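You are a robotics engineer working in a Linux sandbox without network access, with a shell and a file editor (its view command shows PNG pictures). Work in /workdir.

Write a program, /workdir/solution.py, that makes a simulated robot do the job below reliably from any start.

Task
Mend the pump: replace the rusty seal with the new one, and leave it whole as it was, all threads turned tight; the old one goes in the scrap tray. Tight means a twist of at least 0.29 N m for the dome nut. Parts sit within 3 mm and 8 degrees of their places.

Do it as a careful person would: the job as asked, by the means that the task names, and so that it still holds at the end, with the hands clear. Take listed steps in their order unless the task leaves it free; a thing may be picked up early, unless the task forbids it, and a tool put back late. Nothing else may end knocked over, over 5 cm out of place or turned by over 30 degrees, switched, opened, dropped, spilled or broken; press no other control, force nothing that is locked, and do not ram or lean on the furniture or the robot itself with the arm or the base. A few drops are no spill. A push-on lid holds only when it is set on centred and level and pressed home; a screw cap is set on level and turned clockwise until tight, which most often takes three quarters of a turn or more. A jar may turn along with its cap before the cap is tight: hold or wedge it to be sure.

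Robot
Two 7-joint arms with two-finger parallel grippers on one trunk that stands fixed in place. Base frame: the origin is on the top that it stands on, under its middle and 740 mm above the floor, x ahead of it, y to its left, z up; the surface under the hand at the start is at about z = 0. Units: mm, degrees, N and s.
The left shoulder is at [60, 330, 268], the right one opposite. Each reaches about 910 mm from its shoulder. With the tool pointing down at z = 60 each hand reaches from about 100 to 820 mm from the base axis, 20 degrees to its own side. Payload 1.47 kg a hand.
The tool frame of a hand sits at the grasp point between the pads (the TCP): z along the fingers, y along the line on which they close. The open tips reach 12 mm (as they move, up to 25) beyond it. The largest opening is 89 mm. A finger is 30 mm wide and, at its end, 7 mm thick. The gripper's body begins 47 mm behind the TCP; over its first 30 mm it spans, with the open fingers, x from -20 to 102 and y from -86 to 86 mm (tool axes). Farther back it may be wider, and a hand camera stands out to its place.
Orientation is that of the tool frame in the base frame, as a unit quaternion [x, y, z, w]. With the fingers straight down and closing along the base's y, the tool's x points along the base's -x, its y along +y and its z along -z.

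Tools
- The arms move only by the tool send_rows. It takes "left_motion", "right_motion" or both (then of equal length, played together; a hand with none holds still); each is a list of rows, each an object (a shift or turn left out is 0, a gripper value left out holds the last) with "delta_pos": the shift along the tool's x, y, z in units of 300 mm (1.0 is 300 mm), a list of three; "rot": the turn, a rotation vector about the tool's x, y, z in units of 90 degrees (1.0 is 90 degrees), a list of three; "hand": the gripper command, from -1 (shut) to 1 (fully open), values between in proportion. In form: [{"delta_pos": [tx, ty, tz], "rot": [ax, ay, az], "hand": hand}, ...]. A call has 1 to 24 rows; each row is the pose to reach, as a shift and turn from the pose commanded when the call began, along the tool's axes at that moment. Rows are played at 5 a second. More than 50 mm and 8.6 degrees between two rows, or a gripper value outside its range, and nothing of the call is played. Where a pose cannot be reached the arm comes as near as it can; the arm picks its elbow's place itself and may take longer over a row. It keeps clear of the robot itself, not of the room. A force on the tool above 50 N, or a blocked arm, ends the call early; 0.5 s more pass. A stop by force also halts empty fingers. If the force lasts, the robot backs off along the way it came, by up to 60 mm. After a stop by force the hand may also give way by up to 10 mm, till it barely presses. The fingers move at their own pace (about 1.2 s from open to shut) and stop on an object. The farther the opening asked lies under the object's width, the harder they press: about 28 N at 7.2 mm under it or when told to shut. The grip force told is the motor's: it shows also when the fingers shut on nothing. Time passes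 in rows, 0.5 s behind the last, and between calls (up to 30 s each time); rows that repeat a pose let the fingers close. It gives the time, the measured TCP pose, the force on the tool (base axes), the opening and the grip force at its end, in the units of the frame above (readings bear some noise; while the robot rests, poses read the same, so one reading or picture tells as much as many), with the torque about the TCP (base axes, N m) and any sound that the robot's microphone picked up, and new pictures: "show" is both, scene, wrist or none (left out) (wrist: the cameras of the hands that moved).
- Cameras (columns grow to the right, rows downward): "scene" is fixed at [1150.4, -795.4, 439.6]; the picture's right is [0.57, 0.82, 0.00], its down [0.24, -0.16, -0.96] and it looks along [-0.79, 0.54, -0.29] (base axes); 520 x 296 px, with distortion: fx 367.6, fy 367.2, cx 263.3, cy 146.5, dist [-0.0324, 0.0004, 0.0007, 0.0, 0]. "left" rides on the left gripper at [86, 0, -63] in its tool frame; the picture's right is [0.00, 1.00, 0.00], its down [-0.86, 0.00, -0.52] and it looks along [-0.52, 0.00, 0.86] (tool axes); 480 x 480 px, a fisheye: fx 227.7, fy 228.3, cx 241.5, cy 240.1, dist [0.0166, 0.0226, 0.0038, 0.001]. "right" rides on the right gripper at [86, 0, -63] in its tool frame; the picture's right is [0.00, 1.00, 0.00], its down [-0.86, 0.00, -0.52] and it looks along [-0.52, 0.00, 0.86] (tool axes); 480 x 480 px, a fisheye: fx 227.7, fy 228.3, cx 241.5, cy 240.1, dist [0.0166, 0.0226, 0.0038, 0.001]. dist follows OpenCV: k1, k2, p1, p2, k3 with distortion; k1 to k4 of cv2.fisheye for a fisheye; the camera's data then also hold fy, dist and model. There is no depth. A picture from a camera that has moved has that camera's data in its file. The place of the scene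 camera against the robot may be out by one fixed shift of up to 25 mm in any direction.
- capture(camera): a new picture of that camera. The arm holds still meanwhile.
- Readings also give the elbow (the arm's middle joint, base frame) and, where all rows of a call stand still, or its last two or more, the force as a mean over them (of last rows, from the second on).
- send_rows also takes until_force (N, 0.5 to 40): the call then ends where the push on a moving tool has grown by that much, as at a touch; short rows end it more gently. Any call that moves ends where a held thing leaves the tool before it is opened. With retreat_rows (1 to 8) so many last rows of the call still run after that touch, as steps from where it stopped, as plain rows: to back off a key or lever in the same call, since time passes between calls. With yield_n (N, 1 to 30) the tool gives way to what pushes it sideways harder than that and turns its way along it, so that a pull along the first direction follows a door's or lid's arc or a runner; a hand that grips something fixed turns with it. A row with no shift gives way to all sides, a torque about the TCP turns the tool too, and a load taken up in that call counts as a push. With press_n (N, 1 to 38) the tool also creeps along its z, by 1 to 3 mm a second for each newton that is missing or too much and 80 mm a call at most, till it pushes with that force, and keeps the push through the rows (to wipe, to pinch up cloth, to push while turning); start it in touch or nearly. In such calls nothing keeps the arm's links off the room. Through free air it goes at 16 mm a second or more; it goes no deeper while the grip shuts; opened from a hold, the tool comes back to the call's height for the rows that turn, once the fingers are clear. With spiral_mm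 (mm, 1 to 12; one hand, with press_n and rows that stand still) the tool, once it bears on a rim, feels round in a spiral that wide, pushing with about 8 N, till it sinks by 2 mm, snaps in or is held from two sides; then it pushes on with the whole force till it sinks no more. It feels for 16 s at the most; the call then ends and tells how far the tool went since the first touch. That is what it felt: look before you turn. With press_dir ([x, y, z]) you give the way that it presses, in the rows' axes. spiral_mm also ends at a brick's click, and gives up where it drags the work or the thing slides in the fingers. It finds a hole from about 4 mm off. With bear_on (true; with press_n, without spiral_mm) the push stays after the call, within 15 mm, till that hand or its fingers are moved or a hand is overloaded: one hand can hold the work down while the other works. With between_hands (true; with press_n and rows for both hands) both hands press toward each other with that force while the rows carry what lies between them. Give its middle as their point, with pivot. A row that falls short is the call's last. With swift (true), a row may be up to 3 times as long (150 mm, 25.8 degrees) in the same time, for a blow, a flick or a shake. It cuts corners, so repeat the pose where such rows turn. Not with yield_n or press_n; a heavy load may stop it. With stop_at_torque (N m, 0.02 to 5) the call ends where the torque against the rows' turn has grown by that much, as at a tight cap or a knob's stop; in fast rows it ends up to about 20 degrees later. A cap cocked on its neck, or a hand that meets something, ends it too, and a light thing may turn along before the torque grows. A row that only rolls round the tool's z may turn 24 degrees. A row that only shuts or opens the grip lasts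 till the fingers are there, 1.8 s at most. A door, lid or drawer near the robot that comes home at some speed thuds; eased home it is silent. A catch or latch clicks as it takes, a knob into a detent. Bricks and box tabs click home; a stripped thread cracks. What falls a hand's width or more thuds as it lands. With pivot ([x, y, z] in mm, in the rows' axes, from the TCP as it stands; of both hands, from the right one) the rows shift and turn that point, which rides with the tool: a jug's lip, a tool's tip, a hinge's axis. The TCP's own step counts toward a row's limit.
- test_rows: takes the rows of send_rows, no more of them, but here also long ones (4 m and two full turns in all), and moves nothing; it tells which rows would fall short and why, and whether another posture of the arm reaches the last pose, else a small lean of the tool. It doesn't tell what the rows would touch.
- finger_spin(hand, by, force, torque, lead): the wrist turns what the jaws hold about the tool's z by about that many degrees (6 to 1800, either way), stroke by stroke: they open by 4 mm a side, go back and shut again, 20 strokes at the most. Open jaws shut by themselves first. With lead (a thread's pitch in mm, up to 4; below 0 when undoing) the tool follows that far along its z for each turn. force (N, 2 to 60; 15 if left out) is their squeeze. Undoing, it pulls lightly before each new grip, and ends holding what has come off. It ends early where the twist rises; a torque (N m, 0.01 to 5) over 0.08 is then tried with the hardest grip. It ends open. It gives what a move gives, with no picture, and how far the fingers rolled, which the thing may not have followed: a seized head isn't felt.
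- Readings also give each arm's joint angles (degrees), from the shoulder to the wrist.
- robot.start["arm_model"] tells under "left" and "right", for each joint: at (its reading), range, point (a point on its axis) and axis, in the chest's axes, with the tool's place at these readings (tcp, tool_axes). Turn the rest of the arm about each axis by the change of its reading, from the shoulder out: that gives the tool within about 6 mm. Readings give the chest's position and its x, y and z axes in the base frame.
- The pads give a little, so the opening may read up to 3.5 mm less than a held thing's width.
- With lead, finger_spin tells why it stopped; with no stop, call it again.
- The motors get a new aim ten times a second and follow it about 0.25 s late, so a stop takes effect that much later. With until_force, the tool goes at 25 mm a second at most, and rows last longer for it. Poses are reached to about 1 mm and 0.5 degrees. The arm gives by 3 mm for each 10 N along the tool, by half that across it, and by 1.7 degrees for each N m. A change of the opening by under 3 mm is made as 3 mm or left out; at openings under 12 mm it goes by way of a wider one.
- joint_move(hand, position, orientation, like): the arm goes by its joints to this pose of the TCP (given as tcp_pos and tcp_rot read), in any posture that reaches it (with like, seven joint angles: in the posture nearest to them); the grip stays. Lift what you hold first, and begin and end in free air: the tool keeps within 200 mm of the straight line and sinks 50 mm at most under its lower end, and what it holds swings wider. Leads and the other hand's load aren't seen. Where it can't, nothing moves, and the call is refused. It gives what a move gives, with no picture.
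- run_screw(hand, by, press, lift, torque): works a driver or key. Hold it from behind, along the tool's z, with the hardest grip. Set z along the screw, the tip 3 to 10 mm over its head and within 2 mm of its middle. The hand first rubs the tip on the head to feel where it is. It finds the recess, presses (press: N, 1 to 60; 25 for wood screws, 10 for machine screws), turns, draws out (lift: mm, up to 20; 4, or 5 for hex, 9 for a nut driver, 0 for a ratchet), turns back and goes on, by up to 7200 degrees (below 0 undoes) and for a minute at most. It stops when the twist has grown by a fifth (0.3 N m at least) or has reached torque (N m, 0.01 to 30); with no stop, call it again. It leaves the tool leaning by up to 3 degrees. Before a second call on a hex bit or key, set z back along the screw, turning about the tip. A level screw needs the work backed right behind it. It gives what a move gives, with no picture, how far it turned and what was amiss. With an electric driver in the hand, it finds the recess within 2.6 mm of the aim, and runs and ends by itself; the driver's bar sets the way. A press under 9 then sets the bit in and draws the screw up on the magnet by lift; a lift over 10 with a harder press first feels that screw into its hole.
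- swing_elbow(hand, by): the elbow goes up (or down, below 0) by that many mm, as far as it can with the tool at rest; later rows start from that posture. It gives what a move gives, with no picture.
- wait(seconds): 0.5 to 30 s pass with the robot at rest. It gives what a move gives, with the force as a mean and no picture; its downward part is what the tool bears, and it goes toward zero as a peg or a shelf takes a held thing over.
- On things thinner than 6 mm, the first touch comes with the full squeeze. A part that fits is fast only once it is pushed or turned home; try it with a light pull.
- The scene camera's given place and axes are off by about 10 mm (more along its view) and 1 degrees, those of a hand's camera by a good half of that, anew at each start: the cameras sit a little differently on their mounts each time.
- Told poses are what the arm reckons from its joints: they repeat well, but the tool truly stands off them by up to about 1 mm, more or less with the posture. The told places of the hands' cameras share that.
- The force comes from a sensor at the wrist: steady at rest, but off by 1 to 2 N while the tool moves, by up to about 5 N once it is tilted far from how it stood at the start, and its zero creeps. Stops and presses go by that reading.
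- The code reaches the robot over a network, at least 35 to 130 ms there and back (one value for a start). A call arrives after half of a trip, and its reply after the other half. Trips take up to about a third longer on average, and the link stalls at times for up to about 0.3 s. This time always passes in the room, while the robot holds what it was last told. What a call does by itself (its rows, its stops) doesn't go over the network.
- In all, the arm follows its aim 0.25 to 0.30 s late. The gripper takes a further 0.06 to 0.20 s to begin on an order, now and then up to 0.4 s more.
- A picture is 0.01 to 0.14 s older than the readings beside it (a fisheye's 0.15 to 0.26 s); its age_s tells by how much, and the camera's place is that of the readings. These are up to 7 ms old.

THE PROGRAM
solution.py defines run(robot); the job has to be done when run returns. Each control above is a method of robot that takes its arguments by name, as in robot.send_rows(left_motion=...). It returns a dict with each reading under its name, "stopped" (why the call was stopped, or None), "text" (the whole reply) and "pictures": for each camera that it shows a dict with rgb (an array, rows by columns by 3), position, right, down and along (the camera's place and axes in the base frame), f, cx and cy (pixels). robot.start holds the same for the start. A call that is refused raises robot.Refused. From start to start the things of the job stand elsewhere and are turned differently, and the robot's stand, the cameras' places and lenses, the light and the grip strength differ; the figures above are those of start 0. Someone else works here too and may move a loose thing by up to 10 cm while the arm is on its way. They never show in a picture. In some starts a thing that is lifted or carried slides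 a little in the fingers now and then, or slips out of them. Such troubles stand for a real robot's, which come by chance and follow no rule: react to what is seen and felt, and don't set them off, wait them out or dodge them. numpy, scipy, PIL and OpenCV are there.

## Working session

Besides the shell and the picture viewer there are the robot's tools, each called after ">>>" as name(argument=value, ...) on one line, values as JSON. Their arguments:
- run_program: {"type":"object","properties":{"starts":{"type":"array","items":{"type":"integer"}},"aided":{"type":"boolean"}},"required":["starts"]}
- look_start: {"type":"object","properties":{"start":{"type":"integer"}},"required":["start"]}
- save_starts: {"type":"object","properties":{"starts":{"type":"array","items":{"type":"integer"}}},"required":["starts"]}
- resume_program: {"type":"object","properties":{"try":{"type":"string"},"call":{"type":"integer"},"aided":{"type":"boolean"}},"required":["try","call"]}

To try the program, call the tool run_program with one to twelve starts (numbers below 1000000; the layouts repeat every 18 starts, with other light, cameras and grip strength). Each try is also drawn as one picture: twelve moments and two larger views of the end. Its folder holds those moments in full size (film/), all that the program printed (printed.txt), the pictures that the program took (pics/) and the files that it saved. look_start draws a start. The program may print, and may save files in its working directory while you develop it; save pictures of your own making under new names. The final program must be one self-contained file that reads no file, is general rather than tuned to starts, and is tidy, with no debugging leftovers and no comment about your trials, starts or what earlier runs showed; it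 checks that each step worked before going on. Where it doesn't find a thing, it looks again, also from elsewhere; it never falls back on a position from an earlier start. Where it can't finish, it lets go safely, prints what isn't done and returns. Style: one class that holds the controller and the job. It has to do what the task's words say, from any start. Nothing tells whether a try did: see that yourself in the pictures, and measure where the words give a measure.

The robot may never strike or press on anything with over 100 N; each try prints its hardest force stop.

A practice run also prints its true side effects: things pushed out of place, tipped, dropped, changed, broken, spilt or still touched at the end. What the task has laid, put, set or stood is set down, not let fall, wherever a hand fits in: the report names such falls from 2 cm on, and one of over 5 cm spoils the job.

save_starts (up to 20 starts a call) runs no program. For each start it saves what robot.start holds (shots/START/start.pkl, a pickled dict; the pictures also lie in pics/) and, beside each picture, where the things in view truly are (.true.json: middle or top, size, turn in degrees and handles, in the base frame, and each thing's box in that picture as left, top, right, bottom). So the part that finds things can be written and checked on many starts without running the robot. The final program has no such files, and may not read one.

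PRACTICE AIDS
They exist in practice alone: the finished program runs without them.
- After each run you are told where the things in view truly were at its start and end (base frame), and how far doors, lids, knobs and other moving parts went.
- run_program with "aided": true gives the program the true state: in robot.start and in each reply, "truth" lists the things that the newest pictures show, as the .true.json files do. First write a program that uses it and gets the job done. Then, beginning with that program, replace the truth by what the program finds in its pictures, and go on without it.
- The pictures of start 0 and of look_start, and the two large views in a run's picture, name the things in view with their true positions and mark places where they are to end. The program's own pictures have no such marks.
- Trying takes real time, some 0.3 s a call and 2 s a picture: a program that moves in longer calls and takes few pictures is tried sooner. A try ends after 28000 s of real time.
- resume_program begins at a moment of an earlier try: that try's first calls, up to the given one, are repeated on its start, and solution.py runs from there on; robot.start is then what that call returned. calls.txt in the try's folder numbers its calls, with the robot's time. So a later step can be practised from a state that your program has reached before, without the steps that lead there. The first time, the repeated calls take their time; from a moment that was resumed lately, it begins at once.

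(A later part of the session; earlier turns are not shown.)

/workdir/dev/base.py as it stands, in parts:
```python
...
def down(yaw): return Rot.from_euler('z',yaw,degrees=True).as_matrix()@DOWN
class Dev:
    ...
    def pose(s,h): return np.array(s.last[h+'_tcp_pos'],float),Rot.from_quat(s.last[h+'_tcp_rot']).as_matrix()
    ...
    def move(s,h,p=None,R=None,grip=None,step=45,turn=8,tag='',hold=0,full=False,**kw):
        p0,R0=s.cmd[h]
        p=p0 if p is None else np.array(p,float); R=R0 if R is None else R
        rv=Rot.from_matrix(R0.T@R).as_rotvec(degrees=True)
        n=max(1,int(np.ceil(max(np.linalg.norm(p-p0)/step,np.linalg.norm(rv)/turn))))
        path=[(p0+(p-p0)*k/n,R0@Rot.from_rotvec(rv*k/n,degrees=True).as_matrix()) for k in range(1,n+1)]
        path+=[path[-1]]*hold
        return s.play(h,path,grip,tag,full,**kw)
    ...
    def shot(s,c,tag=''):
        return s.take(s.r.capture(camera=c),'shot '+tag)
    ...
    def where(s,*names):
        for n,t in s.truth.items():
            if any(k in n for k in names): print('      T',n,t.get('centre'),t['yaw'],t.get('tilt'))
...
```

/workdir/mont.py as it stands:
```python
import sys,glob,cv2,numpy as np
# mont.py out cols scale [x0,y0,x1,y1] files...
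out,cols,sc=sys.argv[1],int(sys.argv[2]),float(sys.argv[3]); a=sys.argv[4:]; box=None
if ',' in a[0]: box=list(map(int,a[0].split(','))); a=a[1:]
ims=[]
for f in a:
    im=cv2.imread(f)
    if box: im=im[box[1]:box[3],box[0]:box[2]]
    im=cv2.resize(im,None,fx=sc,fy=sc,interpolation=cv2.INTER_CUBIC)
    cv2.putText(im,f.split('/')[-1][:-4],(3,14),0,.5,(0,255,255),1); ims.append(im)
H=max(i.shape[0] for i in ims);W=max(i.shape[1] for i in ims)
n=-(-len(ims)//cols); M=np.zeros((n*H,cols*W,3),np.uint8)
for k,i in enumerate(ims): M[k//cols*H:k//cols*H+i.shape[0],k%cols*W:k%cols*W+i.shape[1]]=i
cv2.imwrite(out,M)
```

```bash
cd /workdir; cut -c1-330 runs/004_start0/printed.txt | grep -v "^   ! \['hardest press of base, trunk or arm so far: 33 N', 'stops so far: [0-9]*, the hardest at 58 N'\]" | head -70; ls runs/004_start0/pics | grep png
```

```text
   ! ['fingers rolled: -360.0', 'strokes: 3', 'stopped: it has come off its thread and is still held']
lift nut t 216.5 p [389.1, -246.8, 215.7] cmd [ 389. -247.  215.] F [0.2, 0.3, -0.2] T [-0.06, 0.03, 0.0] w 16.8 28.0 j [33.7, -25.9, -17.6, 142.7, -8.7, 62.6, 1.9] stop None
      T dome nut [389.0, -247.0, 200.0] 20.0 1
turn t 219.0 p [388.9, -246.5, 215.8] cmd [ 389. -247.  215.] F [0.1, 0.4, -0.3] T [-0.07, 0.03, -0.01] w 16.8 28.0 j [22.5, -25.0, -7.6, 143.0, -3.5, 61.9, 62.2] stop None
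carry t 220.9 p [239.2, -59.7, 216.1] cmd [240. -60. 215.] F [0.2, 0.3, -0.4] T [-0.06, 0.03, 0.0] w 16.8 27.6 j [37.4, -29.6, 17.0, 145.4, 9.5, 63.3, 92.8] stop None
      T dome nut [239.0, -60.0, 201.0] -45.0 1
down t 222.4 p [239.5, -59.4, 51.2] cmd [240. -60.  50.] F [-0.2, 0.1, -0.3] T [-0.02, -0.02, 0.0] w 16.8 27.8 j [33.9, -6.8, 23.5, 158.5, 6.1, 27.7, 96.6] stop None
## touch t: 224.7 | right_tcp_pos: [239.8, -59.3, 37.9] | right_tcp_rot: [0.925, -0.381, 0.0, -0.001] | right_force: [0.1, 0.5, 0.0] | right_ft_torque: [-0.1, 0.01, 0.0] | right_gripper_width: 16.8 | right_gripper_force: 27.9 | right_joint angles: [33.2, -3.7, 23.9, 158.7, 3.9, 24.6, 98.3] | right joints allow a turn about the t
touch t 224.7 p [239.8, -59.3, 37.9] cmd [239.8 -59.3  37.9] F [0.1, 0.5, 0.0] T [-0.1, 0.01, 0.0] w 16.8 27.9 j [33.2, -3.7, 23.9, 158.7, 3.9, 24.6, 98.3] stop stopped in row 9 (right hand): the force on the tool changed by as much as was asked; the commanded pose now lies on the row's line, as far along as the tool got
      T dome nut [239.0, -60.0, 22.0] -45.0 1
open t 226.6 p [239.8, -59.3, 37.7] cmd [239.8 -59.3  37.9] F [0.1, 0.4, -0.1] T [-0.07, 0.02, 0.0] w 40.6 0.0 j [33.2, -3.7, 23.9, 158.7, 3.9, 24.5, 98.3] stop None
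up t 227.6 p [239.8, -60.8, 90.6] cmd [240. -60.  90.] F [0.1, 0.5, 0.1] T [-0.1, 0.02, 0.0] w 40.6 0.1 j [34.9, -15.1, 22.6, 157.2, 9.8, 37.0, 93.7] stop None
      T dome nut [239.0, -61.0, 22.0] -45.0 0
 t 228.9 p [240.4, -60.4, 214.6] cmd [240. -60. 215.] F [0.1, 0.3, 0.0] T [-0.07, 0.02, 0.0] w 75.3 0.0 j [35.1, -30.0, 19.0, 145.7, 10.6, 63.0, 91.6] stop None
 t 230.9 p [388.4, -248.6, 214.4] cmd [ 389. -247.  215.] F [0.2, 0.2, 0.3] T [-0.06, 0.03, 0.0] w 75.3 0.1 j [20.4, -25.1, -6.0, 143.3, -2.6, 61.7, 61.1] stop None
 t 231.7 p [388.3, -247.7, 179.7] cmd [ 389. -247.  180.] F [0.2, 0.1, -0.3] T [-0.04, 0.03, 0.0] w 75.3 0.0 j [20.2, -22.4, -6.0, 147.2, -2.6, 55.2, 61.0] stop None
 t 233.0 p [388.2, -247.7, 147.6] cmd [ 389.  -247.   147.5] F [0.2, 0.4, 0.1] T [-0.07, 0.04, 0.01] w 75.3 0.0 j [20.0, -19.2, -6.0, 150.4, -2.5, 48.7, 60.8] stop None
## grip imp t: 235.1 | right_tcp_pos: [389.2, -246.7, 148.0] | right_tcp_rot: [0.924, -0.383, 0.001, -0.001] | right_force: [2.1, 4.3, 0.4] | right_mean force: [1.5, 2.98, 0.27] | right_ft_torque: [0.11, -0.03, -0.07] | right_gripper_width: 56.2 | right_gripper_force: 27.7 | right_joint angles: [20.0, -19.1, -5.8, 150.3, -2.5, 4
grip imp t 235.1 p [389.2, -246.7, 148.0] cmd [ 389.  -247.   147.5] F [2.1, 4.3, 0.4] T [0.11, -0.03, -0.07] w 56.2 27.7 j [20.0, -19.1, -5.8, 150.3, -2.5, 48.6, 61.1] stop None
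lift imp t 236.3 p [389.2, -246.7, 148.0] cmd [ 389. -247.  149.] F [4.1, 4.8, -4.1] T [0.13, -0.09, -0.08] w 56.2 27.5 j [20.0, -19.1, -5.8, 150.3, -2.5, 48.6, 61.1] stop None
lift imp t 237.6 p [389.2, -246.7, 148.0] cmd [ 389. -247.  151.] F [5.2, 3.2, -7.8] T [0.14, -0.16, -0.02] w 56.2 28.0 j [20.0, -19.1, -5.8, 150.3, -2.5, 48.6, 61.1] stop None
lift imp t 238.8 p [389.1, -246.8, 148.1] cmd [ 389. -247.  154.] F [8.9, 4.1, -14.4] T [0.1, -0.12, 0.0] w 56.2 27.6 j [20.0, -19.0, -5.7, 150.1, -2.6, 48.9, 61.2] stop None
lift imp t 240.2 p [388.9, -246.8, 149.4] cmd [ 389. -247.  158.] F [12.5, 6.1, -21.1] T [0.04, -0.13, -0.03] w 56.2 28.2 j [20.0, -19.1, -5.6, 149.9, -2.7, 49.3, 61.3] stop None
lift imp t 241.8 p [388.3, -246.0, 155.5] cmd [ 389. -247.  165.] F [11.2, 9.2, -21.5] T [0.06, -0.09, -0.04] w 56.2 27.3 j [20.0, -19.8, -5.5, 149.3, -2.5, 50.7, 61.2] stop None
   ! ['stopped in row 4 (right hand): the held thing left the tool; the commanded pose is now the measured one']
lift imp t 243.2 p [388.1, -247.7, 171.8] cmd [ 388.1 -247.7  171.8] F [0.1, 0.4, -0.1] T [-0.06, 0.02, 0.0] w 30.8 0.9 j [19.8, -21.8, -5.6, 148.2, -2.5, 53.5, 61.0] stop stopped in row 4 (right hand): the held thing left the tool; the commanded pose is now the measured one
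lift imp t 244.8 p [389.0, -246.8, 172.9] cmd [ 389. -247.  180.] F [8.8, 3.2, -13.9] T [0.02, -0.13, 0.0] w 9.8 28.7 j [19.8, -21.7, -5.4, 147.8, -2.4, 53.7, 61.1] stop None
   ! ['stopped in row 3 (right hand): the held thing left the tool; the commanded pose is now the measured one']
lift imp t 245.8 p [388.7, -247.7, 188.1] cmd [ 388.7 -247.7  188.1] F [0.1, 0.2, 0.0] T [-0.04, 0.03, 0.0] w 0.0 23.1 j [19.7, -23.1, -5.3, 146.3, -2.5, 56.6, 61.0] stop stopped in row 3 (right hand): the held thing left the tool; the commanded pose is now the measured one
      T impeller [389.0, -247.0, 134.0] 135.0 2
      T rusty seal [389.0, -247.0, 115.0] 135.0 0
   ! ['the right upper arm leant on something, up to 41 N', 'hardest press of base, trunk or arm so far: 33 N', 'stops so far: 1', 'stopped in row 6 (right hand): the arm was blocked (upper arm on something outside); the commanded pose is now the measured one']
carry t 248.6 p [202.8, -118.0, 196.5] cmd [ 202.8 -118.   196.5] F [0.1, 0.2, 0.0] T [-0.05, 0.01, -0.01] w 0.0 23.0 j [35.9, -45.3, 18.6, 157.6, 13.4, 67.1, 89.1] stop stopped in row 6 (right hand): the arm was blocked (upper arm on something outside); the commanded pose is now the measured one
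   ! ['hardest press of base, trunk or arm so far: 33 N', 'stops so far: 1']
down t 250.1 p [170.1, -110.2, 47.6] cmd [ 170. -110.   48.] F [0.1, 0.3, -0.1] T [-0.07, 0.03, 0.01] w 0.0 22.5 j [39.7, -23.8, 31.1, 172.5, 23.7, 30.8, 93.1] stop None
## touch t: 252.2 | right_tcp_pos: [170.1, -109.9, 37.3] | right_tcp_rot: [0.923, -0.385, 0.001, 0.001] | right_force: [0.3, 0.3, 0.1] | right_ft_torque: [-0.06, 0.03, 0.0] | right_gripper_width: 0.0 | right_gripper_force: 22.3 | right_joint angles: [39.2, -20.5, 31.9, 172.9, 23.8, 26.8, 93.2] | right joints allow a turn about t
touch t 252.2 p [170.1, -109.9, 37.3] cmd [ 170.1 -109.9   37.3] F [0.3, 0.3, 0.1] T [-0.06, 0.03, 0.0] w 0.0 22.3 j [39.2, -20.5, 31.9, 172.9, 23.8, 26.8, 93.2] stop stopped in row 8 (right hand): the force on the tool changed by as much as was asked; the commanded pose now lies on the row's line, as far along as the tool got
      T impeller [389.0, -247.0, 134.0] 135.0 2
   ! ['hardest press of base, trunk or arm so far: 33 N', 'stops so far: 1']
open t 254.6 p [169.9, -110.1, 37.3] cmd [ 170.1 -109.9   37.3] F [0.1, 0.1, 0.1] T [-0.04, 0.02, 0.0] w 80.0 0.0 j [39.4, -20.6, 31.6, 173.1, 24.0, 26.7, 92.6] stop None
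   ! ['hardest press of base, trunk or arm so far: 33 N', 'stops so far: 1']
up t 255.7 p [169.4, -110.7, 89.2] cmd [ 170. -110.   90.] F [0.0, 0.8, -0.3] T [-0.13, 0.02, -0.01] w 80.0 0.0 j [40.9, -35.8, 28.0, 170.9, 23.2, 43.9, 92.0] stop None
      T impeller [389.0, -247.0, 134.0] 135.0 2
   ! ['the right upper arm leant on something, up to 38 N', 'hardest press of base, trunk or arm so far: 33 N', 'stops so far: 2', 'stopped in row 3 (right hand): the arm was blocked (upper arm on something outside); the commanded pose is now the measured one']
 t 257.0 p [169.7, -109.0, 161.2] cmd [ 169.7 -109.   161.2] F [0.3, 0.2, -0.1] T [-0.05, 0.04, 0.0] w 55.4 0.0 j [39.9, -47.1, 23.5, 163.8, 19.5, 61.9, 91.9] stop stopped in row 3 (right hand): the arm was blocked (upper arm on something outside); the commanded pose is now the measured one
   ! ['hardest press of base, trunk or arm so far: 33 N', 'stops so far: 2']
 t 259.6 p [388.7, -246.6, 216.1] cmd [ 389. -247.  215.] F [0.2, 0.2, -0.1] T [-0.05, 0.03, 0.0] w 55.4 0.1 j [16.5, -25.0, -2.1, 143.0, -0.8, 61.8, 59.8] stop None
   ! ['hardest press of base, trunk or arm so far: 33 N', 'stops so far: 2']
 t 261.2 p [389.2, -246.9, 180.9] cmd [ 389. -247.  180.] F [0.1, 0.1, 0.1] T [-0.04, 0.02, 0.0] w 55.4 0.0 j [16.3, -22.3, -2.1, 147.0, -0.7, 55.1, 59.6] stop None
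   ! ['hardest press of base, trunk or arm so far: 33 N', 'stops so far: 3, the hardest at 56 N', 'stopped in row 4 (right hand): the force on the tool passed its limit at 56 N (the readings are from after the stop); the commanded pose is now the measured one']
 t 262.6 p [391.3, -247.1, 153.3] cmd [ 391.3 -247.1  153.3] F [3.2, 3.7, 2.5] T [-0.16, 0.1, 0.03] w 58.1 0.1 j [15.7, -18.1, -1.4, 148.2, -1.3, 51.1, 60.3] stop stopped in row 4 (right hand): the force on the tool passed its limit at 56 N (the readings are from after the stop); the commanded pose is now the measured one
## grip seal t: 264.9 | right_tcp_pos: [391.9, -249.0, 163.4] | right_tcp_rot: [0.923, -0.385, -0.002, 0.003] | right_force: [-6.7, -5.3, 5.6] | right_mean force: [-0.14, 4.7, 11.28] | right_ft_torque: [-0.12, 0.11, 0.03] | right_gripper_width: 21.1 | right_gripper_force: 21.6 | right_joint angles: [15.6, -19.8, -1.8, 147.9, -0.
grip seal t 264.9 p [391.9, -249.0, 163.4] cmd [ 391.9 -249.   163.4] F [-6.7, -5.3, 5.6] T [-0.12, 0.11, 0.03] w 21.1 21.6 j [15.6, -19.8, -1.8, 147.9, -0.9, 52.2, 59.7] stop stopped in row 3 (right hand): the held thing left the tool; the commanded pose is now the measured one
   ! ['hardest press of base, trunk or arm so far: 33 N', 'stops so far: 4, the hardest at 58 N', 'stopped in row 8 (right hand): the force on the tool passed its limit at 58 N (the readings are from after the stop); the commanded pose is now the measured one']
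lift seal t 266.9 p [391.9, -248.9, 163.3] cmd [ 391.9 -248.9  163.3] F [-0.3, 0.3, 1.3] T [-0.08, 0.06, 0.02] w 21.1 27.8 j [15.3, -20.0, -1.5, 148.1, -1.0, 52.0, 59.9] stop stopped in row 8 (right hand): the force on the tool passed its limit at 58 N (the readings are from after the stop); the commanded pose is now the measure
   ! ['hardest press of base, trunk or arm so far: 33 N', 'stops so far: 5, the hardest at 58 N', 'stopped in row 9 (right hand): the force on the tool passed its limit at 58 N (the readings are from after the stop); the commanded pose is now the measured one']
lift seal t 269.2 p [391.9, -248.9, 163.2] cmd [ 391.9 -248.9  163.2] F [-0.7, -0.2, 1.3] T [-0.04, 0.0, -0.01] w 21.1 28.2 j [15.1, -20.0, -1.2, 148.1, -0.9, 52.0, 59.8] stop stopped in row 9 (right hand): the force on the tool passed its limit at 58 N (the readings are from after the stop); the commanded pose is now the measur
   ! ['hardest press of base, trunk or arm so far: 33 N', 'stops so far: 6, the hardest at 58 N', 'stopped in row 9 (right hand): the force on the tool passed its limit at 54 N (the readings are from after the stop); the commanded pose is now the measured one']
lift seal t 271.5 p [391.9, -248.9, 163.2] cmd [ 391.9 -248.9  163.2] F [-0.4, -0.6, 0.5] T [0.0, 0.02, 0.0] w 21.1 27.7 j [14.9, -20.0, -1.0, 148.1, -0.8, 52.0, 59.8] stop stopped in row 9 (right hand): the force on the tool passed its limit at 54 N (the readings are from after the stop); the commanded pose is now the measured 
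   ! ['hardest press of base, trunk or arm so far: 33 N', 'stops so far: 7, the hardest at 58 N', 'stopped in row 10 (right hand): the force on the tool passed its limit at 54 N (the readings are from after the stop); the commanded pose is now the measured one']
lift seal t 273.9 p [391.9, -248.9, 163.2] cmd [ 391.9 -248.9  163.2] F [-0.4, -0.6, 0.3] T [0.0, -0.04, -0.02] w 21.1 28.1 j [14.7, -20.0, -0.8, 148.2, -0.7, 52.0, 59.7] stop stopped in row 10 (right hand): the force on the tool passed its limit at 54 N (the readings are from after the stop); the commanded pose is now the measu
   ! ['hardest press of base, trunk or arm so far: 33 N', 'stops so far: 8, the hardest at 58 N', 'stopped in row 9 (right hand): the force on the tool passed its limit at 52 N (the readings are from after the stop); the commanded pose is now the measured one']
lift seal t 276.3 p [391.9, -248.9, 163.2] cmd [ 391.9 -248.9  163.2] F [-0.4, -0.5, 0.2] T [0.0, -0.02, -0.01] w 21.1 28.1 j [14.4, -20.0, -0.6, 148.2, -0.6, 51.9, 59.6] stop stopped in row 9 (right hand): the force on the tool passed its limit at 52 N (the readings are from after the stop); the commanded pose is now the measur
lift seal t 278.7 p [391.9, -248.8, 163.2] cmd [ 389. -247.  144.] F [-15.7, -10.4, 39.7] T [-0.19, 0.54, 0.08] w 21.1 27.9 j [14.4, -19.9, -0.5, 148.2, -0.6, 51.8, 59.6] stop None
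lift seal t 280.1 p [391.9, -248.8, 163.2] cmd [ 389. -247.  148.] F [-12.3, -9.6, 33.2] T [-0.11, 0.42, 0.09] w 21.1 27.7 j [14.4, -20.0, -0.5, 148.2, -0.6, 51.8, 59.6] stop None
lift seal t 281.5 p [391.9, -248.8, 163.2] cmd [ 389. -247.  154.] F [-5.2, -7.8, 19.9] T [-0.07, 0.26, 0.07] w 21.1 28.0 j [14.3, -20.0, -0.5, 148.3, -0.6, 51.8, 59.6] stop None
lift seal t 283.1 p [391.9, -248.8, 163.2] cmd [ 389. -247.  162.] F [4.2, -5.1, 2.3] T [-0.07, 0.04, 0.06] w 21.1 27.5 j [14.3, -20.1, -0.4, 148.4, -0.6, 51.7, 59.7] stop None
lift seal t 285.0 p [390.2, -247.7, 170.5] cmd [ 389. -247.  172.] F [3.9, -0.8, -3.6] T [-0.1, -0.03, 0.01] w 9.8 27.9 j [14.3, -20.9, -0.1, 147.7, -0.6, 53.4, 59.9] stop None
   ! ['hardest press of base, trunk or arm so far: 33 N', 'stops so far: 8, the hardest at 58 N', 'stopped in row 7 (right hand): the held thing left the tool; the commanded pose is now the measured one']
lift seal t 286.6 p [389.0, -246.8, 184.4] cmd [ 389.  -246.8  184.4] F [0.2, 0.1, 0.1] T [-0.03, 0.04, 0.0] w 0.0 22.7 j [14.4, -22.3, 0.0, 146.3, -0.4, 56.2, 59.9] stop stopped in row 7 (right hand): the held thing left the tool; the commanded pose is now the measured one
037_right.png
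040_right.png
044_right.png
047_right.png
051_right.png
054_right.png
064_right.png
069_right.png
072_right.png
076_right.png
078_right.png
080_right.png
095_right.png
097_right.png
100_right.png
104_right.png
108_right.png
```

View /workdir/runs/004_start0/film.png

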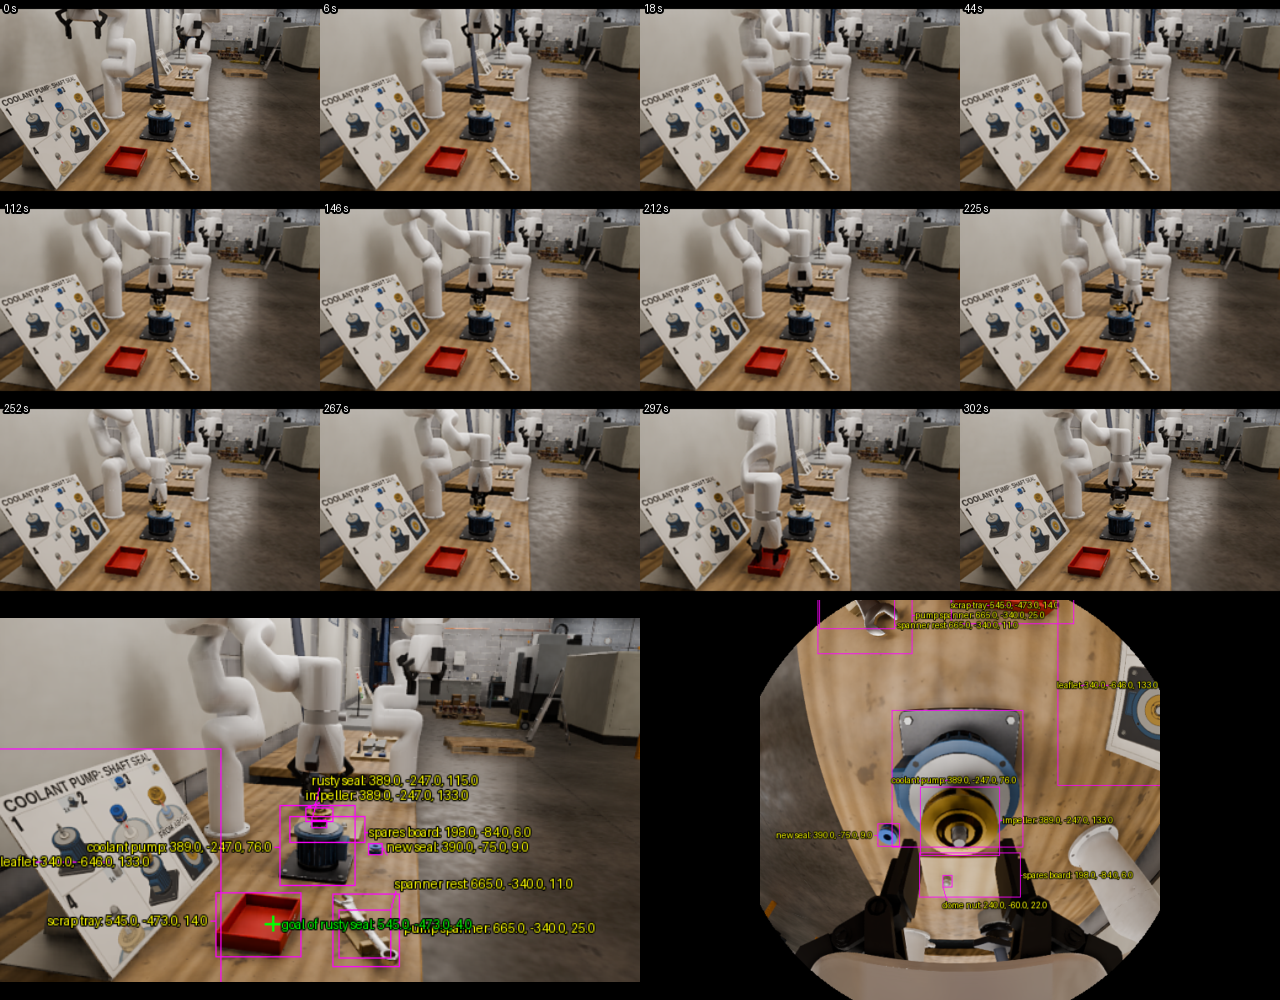

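```bash
cd /workdir; python3 mont.py tmp.png 3 1.9 110,170,370,430 runs/004_start0/pics/{037,047,051,054,064,108}_right.png; python3 - <<'E'
import pickle
L=pickle.load(open('/workdir/runs/004_start0/log.pkl','rb'))
for tag,o in L:
    if tag.startswith('shot'):
        print([(t['name'],t.get('centre'),t.get('tilt')) for t in o['truth'] if t['name'] in('scrap tray','impeller') and 'centre' in t])
    else: print(tag,o['t'],o['right_tcp_pos'],o['right_elbow']) if 'lean' in o['text'] else None
E
```

```text
[('impeller', [389.0, -247.0, 133.0], 0), ('scrap tray', [537.0, -481.0, 14.0], 0)]
[('impeller', [389.0, -247.0, 133.0], 0)]
[('impeller', [389.0, -247.0, 133.0], 0)]
[('impeller', [389.0, -247.0, 133.0], 0)]
[('impeller', [389.0, -247.0, 133.0], 0), ('scrap tray', [537.0, -481.0, 14.0], 0)]
[('impeller', [389.0, -247.0, 133.0], 0), ('scrap tray', [537.0, -481.0, 14.0], 0)]
[('impeller', [389.0, -247.0, 134.0], 2), ('scrap tray', [537.0, -481.0, 14.0], 0)]
carry 248.6 [202.8, -118.0, 196.5] [-90.1, -418.2, 509.0]
[('impeller', [389.0, -247.0, 134.0], 2)]
[('impeller', [389.0, -247.0, 134.0], 2)]
 257.0 [169.7, -109.0, 161.2] [-93.1, -431.0, 503.1]
[('impeller', [389.0, -247.0, 134.0], 2), ('scrap tray', [537.0, -481.0, 14.0], 0)]
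[('impeller', [389.0, -248.0, 133.0], 1), ('scrap tray', [537.0, -481.0, 14.0], 0)]
[('impeller', [389.0, -248.0, 133.0], 0), ('scrap tray', [537.0, -481.0, 14.0], 0)]
[('impeller', [389.0, -247.0, 133.0], 1), ('scrap tray', [537.0, -481.0, 14.0], 0)]
[('impeller', [389.0, -247.0, 133.0], 1), ('scrap tray', [537.0, -481.0, 14.0], 0)]
[('impeller', [389.0, -247.0, 133.0], 1), ('scrap tray', [538.0, -481.0, 14.0], 0)]
[('impeller', [389.0, -247.0, 133.0], 1), ('scrap tray', [545.0, -473.0, 14.0], 0)]
[('impeller', [389.0, -247.0, 133.0], 1), ('scrap tray', [545.0, -473.0, 14.0], 0)]
```

View /workdir/tmp.png

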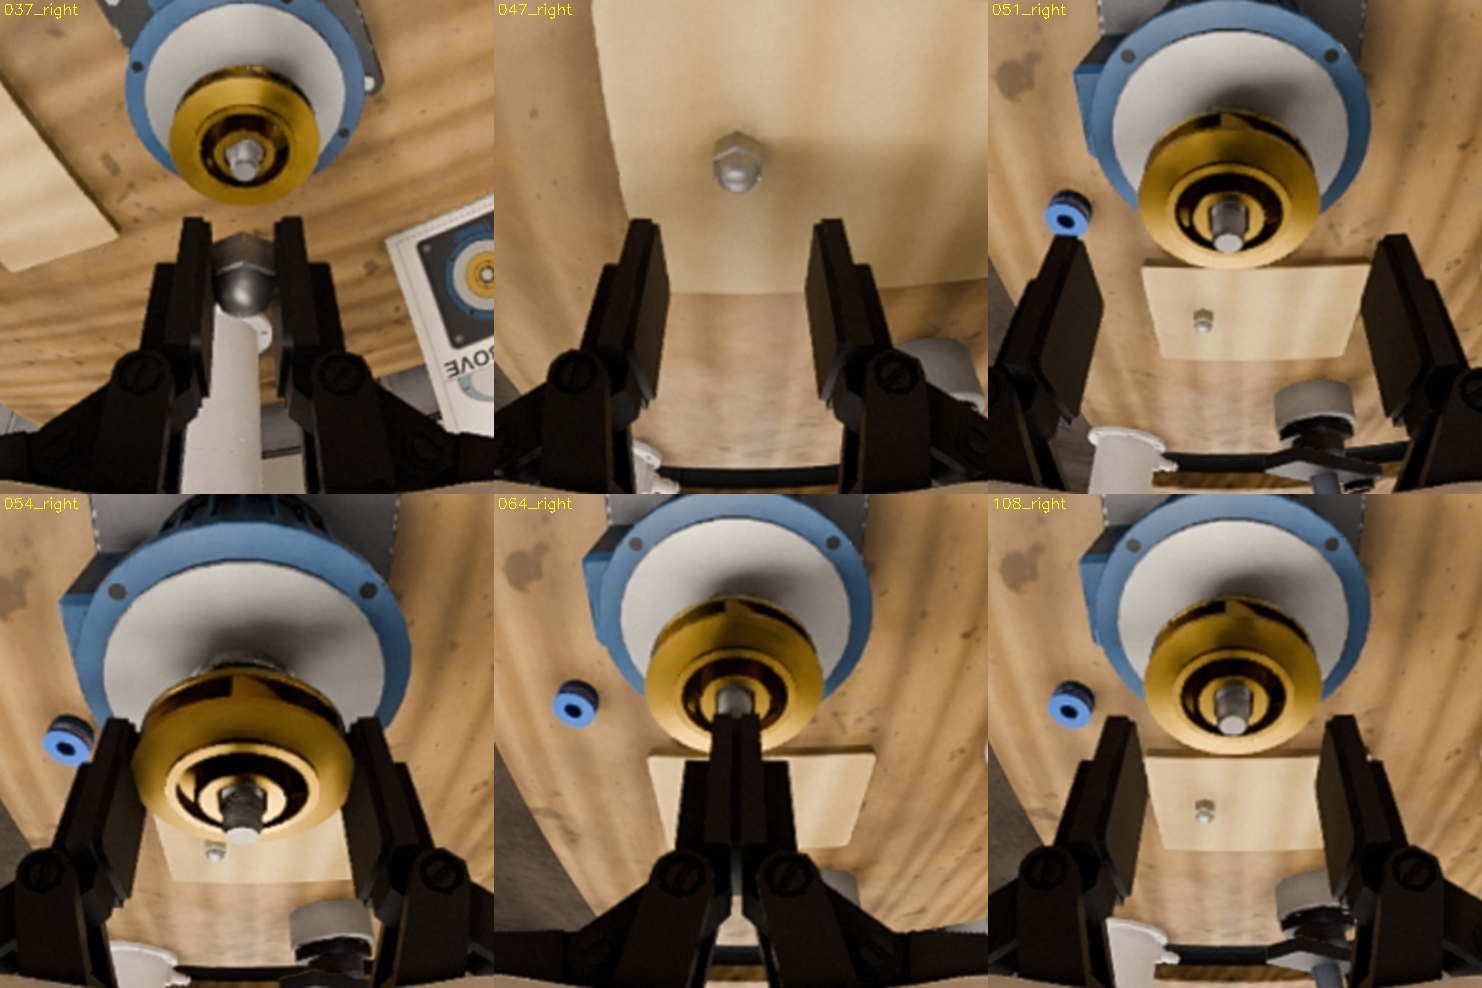

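```bash
cd /workdir; sed -n 24,46p runs/004_start0/calls.txt; cat > dev/e4.py <<'E'
def exp(d):
    h='right'; c=np.array([389.,-247]); Y=down(135)
    def at(xy,z): return [xy[0],xy[1],z]
    d.move(h,at(c,147.),Y,hold=2); d.move(h,at(c,147.),Y,hold=2);d.move(h,grip=0,hold=3,tag='grip imp')
    for a in (3,6,12,20,0,-6,-12,0): d.move(h,at(c,147),down(135+a),tag='turn %d'%a,hold=2)
    d.shot(h); d.where('imp','rusty')
    for k in range(12):
        p,R=d.pose(h)
        d.move(h,d.cmd[h][0]+[0,0,1.],tag='lift imp',hold=2)
    d.shot(h); d.where('imp','rusty')
E
cat dev/base.py dev/e4.py > solution.py
```

```text
24 180.5 s capture
25 212.5 s finger_spin
26 216.5 s send_rows
27 216.5 s capture
28 219.0 s send_rows
29 220.9 s send_rows
30 221.0 s capture
31 222.4 s send_rows
32 224.7 s send_rows
33 224.8 s capture
34 226.6 s send_rows
35 227.6 s send_rows
36 227.7 s capture
37 228.9 s send_rows
38 230.9 s send_rows
39 231.7 s send_rows
40 231.8 s capture
41 233.0 s send_rows
42 235.1 s send_rows
43 235.1 s capture
44 236.3 s send_rows
45 237.6 s send_rows
46 238.8 s send_rows
```

>>> resume_program(try="004_start0", call=39, aided=true)

```text
start 0: the program ran to its end; ended at 262 s after 25 calls; force stops 0; side effects: pump impeller is still touched; picture: runs/005_start0/film.png
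truly, at the start (base frame, mm): new seal middle [390.0, -75.0, 9.0], turned -23.0 degrees; impeller middle [389.0, -247.0, 133.0], turned 135.0 degrees; dome nut middle [389.0, -247.0, 152.0], turned 135.0 degrees; rusty seal middle [389.0, -247.0, 115.0], turned 135.0 degrees; scrap tray top [537.0, -481.0, 4.0], turned 135.0 degrees; leaflet middle [340.0, -646.0, 133.0], turned 136.0 degrees; spares board middle [198.0, -85.0, 6.0], turned 135.0 degrees; coolant pump middle [389.0, -247.0, 76.0], turned 135.0 degrees
truly, at the end (base frame, mm): new seal middle [390.0, -75.0, 9.0], turned -23.0 degrees; impeller middle [389.0, -248.0, 133.0], turned 135.0 degrees; dome nut middle [239.0, -61.0, 22.0], turned -45.0 degrees; rusty seal middle [389.0, -247.0, 115.0], turned 135.0 degrees; scrap tray top [537.0, -481.0, 4.0], turned 135.0 degrees; coolant pump middle [389.0, -247.0, 76.0], turned 135.0 degrees; spares board middle [198.0, -85.0, 6.0], turned 135.0 degrees; pump spanner middle [665.0, -340.0, 25.0], turned 166.0 degrees; scrap tray middle [537.0, -481.0, 14.0], turned 135.0 degrees; spanner rest middle [665.0, -340.0, 11.0], turned 166.0 degrees; leaflet middle [340.0, -646.0, 133.0], turned 136.0 degrees
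0 t 246.7 p [390.1, -247.5, 147.2] cmd [ 389. -247.  147.] F [3.0, -0.4, 0.0] T [-0.11, 0.05, -0.15] w 56.9 28.0 j [21.5, -18.9, -7.4, 150.1, -3.3, 48.6, 62.4] stop None
      T impeller [389.0, -248.0, 133.0] 139.0 0
      T rusty seal [389.0, -247.0, 115.0] 135.0 0
lift imp t 248.0 p [390.1, -247.5, 147.2] cmd [ 389. -247.  148.] F [3.8, 0.3, 0.1] T [-0.07, -0.04, -0.14] w 56.9 27.3 j [21.5, -18.9, -7.4, 150.1, -3.3, 48.6, 62.4] stop None
lift imp t 249.3 p [390.1, -247.5, 147.2] cmd [ 389. -247.  149.] F [5.3, 0.6, -2.6] T [-0.09, -0.02, -0.13] w 56.9 28.1 j [21.5, -18.9, -7.3, 150.1, -3.3, 48.6, 62.4] stop None
lift imp t 250.5 p [390.1, -247.5, 147.2] cmd [ 389. -247.  150.] F [6.3, 1.0, -4.9] T [-0.09, -0.04, -0.13] w 56.9 27.5 j [21.5, -18.9, -7.3, 150.1, -3.3, 48.6, 62.4] stop None
lift imp t 251.7 p [390.1, -247.5, 147.2] cmd [ 389. -247.  151.] F [7.6, 1.2, -7.1] T [-0.09, -0.06, -0.12] w 56.9 28.1 j [21.5, -18.9, -7.3, 150.1, -3.3, 48.6, 62.4] stop None
lift imp t 252.9 p [390.1, -247.5, 147.3] cmd [ 389. -247.  152.] F [8.9, 1.5, -9.4] T [-0.08, -0.07, -0.08] w 56.9 28.5 j [21.5, -18.9, -7.3, 150.1, -3.4, 48.6, 62.3] stop None
lift imp t 254.1 p [389.6, -247.0, 147.9] cmd [ 389. -247.  153.] F [8.3, 2.0, -9.8] T [-0.03, -0.15, 0.07] w 56.9 27.6 j [21.5, -19.1, -7.3, 150.2, -3.3, 48.7, 62.0] stop None
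lift imp t 255.3 p [389.0, -246.9, 149.0] cmd [ 389. -247.  154.] F [8.1, 2.2, -9.4] T [-0.03, -0.12, 0.07] w 56.6 28.2 j [21.6, -19.2, -7.3, 150.1, -3.3, 48.9, 62.1] stop None
lift imp t 256.6 p [388.9, -246.9, 149.5] cmd [ 389. -247.  155.] F [8.0, 3.2, -13.4] T [-0.03, -0.12, 0.06] w 56.2 28.4 j [21.6, -19.3, -7.3, 150.0, -3.3, 49.1, 62.0] stop None
lift imp t 257.8 p [389.0, -246.9, 149.5] cmd [ 389. -247.  156.] F [9.5, 3.5, -15.7] T [-0.04, -0.12, 0.04] w 56.2 27.3 j [21.5, -19.3, -7.3, 150.0, -3.3, 49.1, 62.1] stop None
lift imp t 259.0 p [388.9, -246.9, 149.5] cmd [ 389. -247.  157.] F [10.5, 4.0, -18.3] T [-0.01, -0.17, 0.02] w 56.2 27.5 j [21.5, -19.3, -7.3, 150.0, -3.2, 49.1, 62.1] stop None
lift imp t 260.2 p [388.9, -247.0, 149.5] cmd [ 389. -247.  158.] F [12.0, 4.3, -20.5] T [0.0, -0.17, 0.01] w 56.2 27.6 j [21.5, -19.3, -7.3, 150.0, -3.2, 49.1, 62.1] stop None
lift imp t 261.4 p [388.9, -246.9, 149.5] cmd [ 389. -247.  159.] F [13.1, 4.7, -23.0] T [0.01, -0.21, -0.02] w 56.2 27.3 j [21.5, -19.3, -7.2, 150.0, -3.2, 49.1, 62.2] stop None
      T impeller [389.0, -248.0, 133.0] 135.0 0
      T rusty seal [389.0, -247.0, 115.0] 135.0 0
```

```bash
cd /workdir; cut -c1-200 runs/005_start0/printed.txt
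```

```text
 t 233.0 p [388.6, -247.1, 147.1] cmd [ 389. -247.  147.] F [0.1, 0.3, 0.2] T [-0.05, 0.01, 0.01] w 75.3 0.1 j [19.9, -18.7, -5.7, 150.0, -2.7, 49.0, 61.6] stop None
 t 234.2 p [388.7, -247.0, 147.2] cmd [ 389. -247.  147.] F [0.2, 0.3, 0.1] T [-0.05, 0.03, 0.01] w 75.3 0.0 j [20.0, -18.7, -5.7, 150.0, -2.7, 49.0, 61.6] stop None
grip imp t 236.2 p [389.4, -246.7, 147.3] cmd [ 389. -247.  147.] F [2.2, 2.8, 0.0] T [-0.04, 0.05, -0.01] w 56.2 27.4 j [20.0, -18.7, -5.7, 150.0, -2.6, 48.9, 61.6] stop None
turn 3 t 237.4 p [389.5, -246.8, 147.4] cmd [ 389. -247.  147.] F [0.6, 0.3, 0.3] T [-0.07, 0.02, -0.1] w 56.2 27.1 j [20.4, -18.7, -6.1, 150.0, -2.8, 48.9, 58.8] stop None
turn 6 t 238.6 p [389.3, -246.6, 147.3] cmd [ 389. -247.  147.] F [-0.4, 1.8, 0.3] T [-0.06, 0.09, -0.82] w 56.2 27.7 j [20.6, -18.7, -6.2, 149.9, -2.9, 48.9, 57.3] stop None
turn 12 t 239.8 p [389.8, -247.0, 147.1] cmd [ 389. -247.  147.] F [2.5, -0.8, 0.1] T [-0.07, -0.03, -0.7] w 57.3 28.3 j [21.3, -18.8, -7.0, 150.0, -3.4, 48.7, 51.6] stop None
turn 20 t 241.3 p [389.5, -246.8, 147.1] cmd [ 389. -247.  147.] F [1.0, -0.5, 0.4] T [-0.05, 0.0, -0.41] w 58.1 28.1 j [22.5, -18.8, -8.2, 150.0, -3.7, 48.8, 43.0] stop None
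turn 0 t 242.9 p [388.8, -245.8, 147.3] cmd [ 389. -247.  147.] F [-0.7, 3.9, 0.5] T [0.02, 0.06, 0.15] w 56.9 27.9 j [19.4, -18.8, -5.0, 150.1, -2.2, 48.8, 61.0] stop None
turn -6 t 244.1 p [388.1, -245.0, 147.2] cmd [ 389. -247.  147.] F [-1.0, 3.2, 0.8] T [-0.01, 0.13, 0.78] w 56.2 28.1 j [18.7, -18.8, -4.2, 150.0, -1.6, 49.0, 65.4] stop None
turn -12 t 245.3 p [389.0, -246.0, 147.1] cmd [ 389. -247.  147.] F [1.1, 2.7, 0.0] T [-0.01, 0.08, 0.71] w 57.3 27.8 j [17.6, -18.8, -3.2, 150.2, -1.6, 48.6, 71.5] stop None
turn 0 t 246.7 p [390.1, -247.5, 147.2] cmd [ 389. -247.  147.] F [3.0, -0.4, 0.0] T [-0.11, 0.05, -0.15] w 56.9 28.0 j [21.5, -18.9, -7.4, 150.1, -3.3, 48.6, 62.4] stop None
      T impeller [389.0, -248.0, 133.0] 139.0 0
      T rusty seal [389.0, -247.0, 115.0] 135.0 0
lift imp t 248.0 p [390.1, -247.5, 147.2] cmd [ 389. -247.  148.] F [3.8, 0.3, 0.1] T [-0.07, -0.04, -0.14] w 56.9 27.3 j [21.5, -18.9, -7.4, 150.1, -3.3, 48.6, 62.4] stop None
lift imp t 249.3 p [390.1, -247.5, 147.2] cmd [ 389. -247.  149.] F [5.3, 0.6, -2.6] T [-0.09, -0.02, -0.13] w 56.9 28.1 j [21.5, -18.9, -7.3, 150.1, -3.3, 48.6, 62.4] stop None
lift imp t 250.5 p [390.1, -247.5, 147.2] cmd [ 389. -247.  150.] F [6.3, 1.0, -4.9] T [-0.09, -0.04, -0.13] w 56.9 27.5 j [21.5, -18.9, -7.3, 150.1, -3.3, 48.6, 62.4] stop None
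lift imp t 251.7 p [390.1, -247.5, 147.2] cmd [ 389. -247.  151.] F [7.6, 1.2, -7.1] T [-0.09, -0.06, -0.12] w 56.9 28.1 j [21.5, -18.9, -7.3, 150.1, -3.3, 48.6, 62.4] stop None
lift imp t 252.9 p [390.1, -247.5, 147.3] cmd [ 389. -247.  152.] F [8.9, 1.5, -9.4] T [-0.08, -0.07, -0.08] w 56.9 28.5 j [21.5, -18.9, -7.3, 150.1, -3.4, 48.6, 62.3] stop None
lift imp t 254.1 p [389.6, -247.0, 147.9] cmd [ 389. -247.  153.] F [8.3, 2.0, -9.8] T [-0.03, -0.15, 0.07] w 56.9 27.6 j [21.5, -19.1, -7.3, 150.2, -3.3, 48.7, 62.0] stop None
lift imp t 255.3 p [389.0, -246.9, 149.0] cmd [ 389. -247.  154.] F [8.1, 2.2, -9.4] T [-0.03, -0.12, 0.07] w 56.6 28.2 j [21.6, -19.2, -7.3, 150.1, -3.3, 48.9, 62.1] stop None
lift imp t 256.6 p [388.9, -246.9, 149.5] cmd [ 389. -247.  155.] F [8.0, 3.2, -13.4] T [-0.03, -0.12, 0.06] w 56.2 28.4 j [21.6, -19.3, -7.3, 150.0, -3.3, 49.1, 62.0] stop None
lift imp t 257.8 p [389.0, -246.9, 149.5] cmd [ 389. -247.  156.] F [9.5, 3.5, -15.7] T [-0.04, -0.12, 0.04] w 56.2 27.3 j [21.5, -19.3, -7.3, 150.0, -3.3, 49.1, 62.1] stop None
lift imp t 259.0 p [388.9, -246.9, 149.5] cmd [ 389. -247.  157.] F [10.5, 4.0, -18.3] T [-0.01, -0.17, 0.02] w 56.2 27.5 j [21.5, -19.3, -7.3, 150.0, -3.2, 49.1, 62.1] stop None
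lift imp t 260.2 p [388.9, -247.0, 149.5] cmd [ 389. -247.  158.] F [12.0, 4.3, -20.5] T [0.0, -0.17, 0.01] w 56.2 27.6 j [21.5, -19.3, -7.3, 150.0, -3.2, 49.1, 62.1] stop None
lift imp t 261.4 p [388.9, -246.9, 149.5] cmd [ 389. -247.  159.] F [13.1, 4.7, -23.0] T [0.01, -0.21, -0.02] w 56.2 27.3 j [21.5, -19.3, -7.2, 150.0, -3.2, 49.1, 62.2] stop None
      T impeller [389.0, -248.0, 133.0] 135.0 0
      T rusty seal [389.0, -247.0, 115.0] 135.0 0
```

```bash
cd /workdir; cat > dev/e5.py <<'E'
def exp(d):
    h='right'; c=np.array([389.,-247]); Y=down(135)
    def at(xy,z): return [xy[0],xy[1],z]
    d.move(h,at(c,147.),Y,hold=2); d.move(h,at(c,147.),Y,hold=2);d.move(h,grip=0,hold=3,tag='grip imp')
    for k in range(22):
        F=np.array(d.last[h+'_force'])
        d.move(h,d.cmd[h][0]+[F[0]*.15,F[1]*.15,1. if k>1 else 0],tag='lift imp',hold=2)
        if k%4==3: d.shot(h); d.where('imp')
    d.shot(h); d.where('imp','rusty')
E
cat dev/base.py dev/e5.py > solution.py; python3 mont.py tmp.png 3 6 200,210,280,320 runs/004_start0/pics/{037,051,054}_right.png
```

```text
(no output)
```

>>> resume_program(try="004_start0", call=39, aided=true)

```text
start 0: the program ran to its end; ended at 264 s after 31 calls; force stops 0; side effects: pump impeller is still touched; picture: runs/006_start0/film.png
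truly, at the start (base frame, mm): new seal middle [390.0, -75.0, 9.0], turned -23.0 degrees; impeller middle [389.0, -247.0, 133.0], turned 135.0 degrees; dome nut middle [389.0, -247.0, 152.0], turned 135.0 degrees; rusty seal middle [389.0, -247.0, 115.0], turned 135.0 degrees; scrap tray top [537.0, -481.0, 4.0], turned 135.0 degrees; leaflet middle [340.0, -646.0, 133.0], turned 136.0 degrees; spares board middle [198.0, -85.0, 6.0], turned 135.0 degrees; coolant pump middle [389.0, -247.0, 76.0], turned 135.0 degrees
truly, at the end (base frame, mm): new seal middle [390.0, -75.0, 9.0], turned -23.0 degrees; impeller middle [391.0, -248.0, 157.0], turned 135.0 degrees; dome nut middle [239.0, -61.0, 22.0], turned -45.0 degrees; rusty seal middle [389.0, -247.0, 115.0], turned 135.0 degrees; scrap tray top [537.0, -481.0, 4.0], turned 135.0 degrees; coolant pump middle [389.0, -247.0, 76.0], turned 135.0 degrees; spares board middle [198.0, -85.0, 6.0], turned 135.0 degrees; pump spanner middle [665.0, -340.0, 25.0], turned 166.0 degrees; scrap tray middle [537.0, -481.0, 14.0], turned 135.0 degrees; spanner rest middle [665.0, -340.0, 11.0], turned 166.0 degrees; leaflet middle [340.0, -646.0, 133.0], turned 136.0 degrees
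 [19.9, -18.7, -5.6, 149.7, -2.5, 49.4, 61.5] stop None
lift imp t 250.6 p [389.0, -246.5, 148.7] cmd [ 391.04 -245.92  156.  ] F [1.5, -1.8, -19.2] T [-0.06, 0.0, 0.0] w 56.2 28.0 j [19.9, -18.7, -5.5, 149.6, -2.6, 49.6, 61.6] stop None
lift imp t 251.8 p [389.1, -246.4, 149.1] cmd [ 391.26 -246.19  157.  ] F [1.8, -2.0, -19.6] T [-0.06, 0.02, 0.0] w 56.2 27.8 j [19.9, -18.8, -5.5, 149.6, -2.6, 49.6, 61.7] stop None
      T impeller [389.0, -247.0, 135.0] 135.0 0
lift imp t 253.1 p [389.1, -246.7, 150.5] cmd [ 391.53 -246.49  158.  ] F [-0.7, 0.5, -21.7] T [-0.02, 0.05, -0.01] w 56.2 27.5 j [19.9, -18.8, -5.6, 149.3, -2.5, 50.0, 61.5] stop None
lift imp t 254.3 p [389.2, -246.6, 151.5] cmd [ 391.43 -246.42  159.  ] F [-0.7, 0.7, -21.4] T [-0.04, 0.04, 0.01] w 56.2 27.2 j [19.9, -18.9, -5.6, 149.2, -2.5, 50.2, 61.5] stop None
lift imp t 255.5 p [389.2, -246.6, 151.5] cmd [ 391.32 -246.31  160.  ] F [-0.7, 0.7, -21.5] T [-0.04, 0.04, 0.0] w 56.2 27.2 j [19.9, -18.9, -5.6, 149.2, -2.5, 50.2, 61.5] stop None
lift imp t 256.7 p [389.3, -246.6, 152.8] cmd [ 391.22 -246.21  161.  ] F [-0.6, 0.7, -21.6] T [-0.04, 0.04, 0.0] w 56.2 27.6 j [19.9, -19.1, -5.5, 149.1, -2.5, 50.5, 61.5] stop None
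      T impeller [389.0, -248.0, 138.0] 135.0 0
lift imp t 258.0 p [389.1, -246.6, 154.1] cmd [ 391.13 -246.1   162.  ] F [1.6, -1.6, -22.0] T [-0.1, 0.01, -0.02] w 56.2 27.6 j [19.9, -19.3, -5.5, 149.1, -2.6, 50.6, 61.7] stop None
lift imp t 259.2 p [389.2, -246.6, 155.4] cmd [ 391.37 -246.34  163.  ] F [-0.3, 0.7, -21.8] T [-0.06, 0.04, 0.01] w 56.2 28.1 j [19.9, -19.3, -5.5, 148.9, -2.5, 51.0, 61.5] stop None
lift imp t 260.5 p [389.3, -246.7, 156.5] cmd [ 391.32 -246.24  164.  ] F [-0.4, 0.7, -21.9] T [-0.03, 0.04, 0.01] w 56.2 27.1 j [19.9, -19.5, -5.5, 148.8, -2.5, 51.2, 61.5] stop None
lift imp t 261.7 p [391.4, -247.5, 166.9] cmd [ 391.26 -246.13  165.  ] F [-5.8, -4.6, -3.2] T [-0.13, 0.13, 0.01] w 56.2 27.8 j [19.7, -20.4, -5.5, 147.8, -2.7, 52.7, 61.6] stop None
      T impeller [391.0, -248.0, 153.0] 135.0 0
lift imp t 263.0 p [391.4, -247.6, 168.6] cmd [ 390.39 -246.82  166.  ] F [-3.5, -2.7, -3.1] T [-0.1, 0.12, 0.01] w 56.2 27.3 j [19.7, -20.8, -5.5, 147.9, -2.7, 52.8, 61.5] stop None
lift imp t 264.2 p [391.4, -247.6, 171.2] cmd [ 389.87 -247.23  167.  ] F [-1.5, -2.0, -2.3] T [-0.12, 0.07, 0.0] w 56.2 27.7 j [19.7, -21.2, -5.4, 147.8, -2.7, 53.0, 61.5] stop None
      T impeller [391.0, -248.0, 157.0] 135.0 0
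      T rusty seal [389.0, -247.0, 115.0] 135.0 0
```

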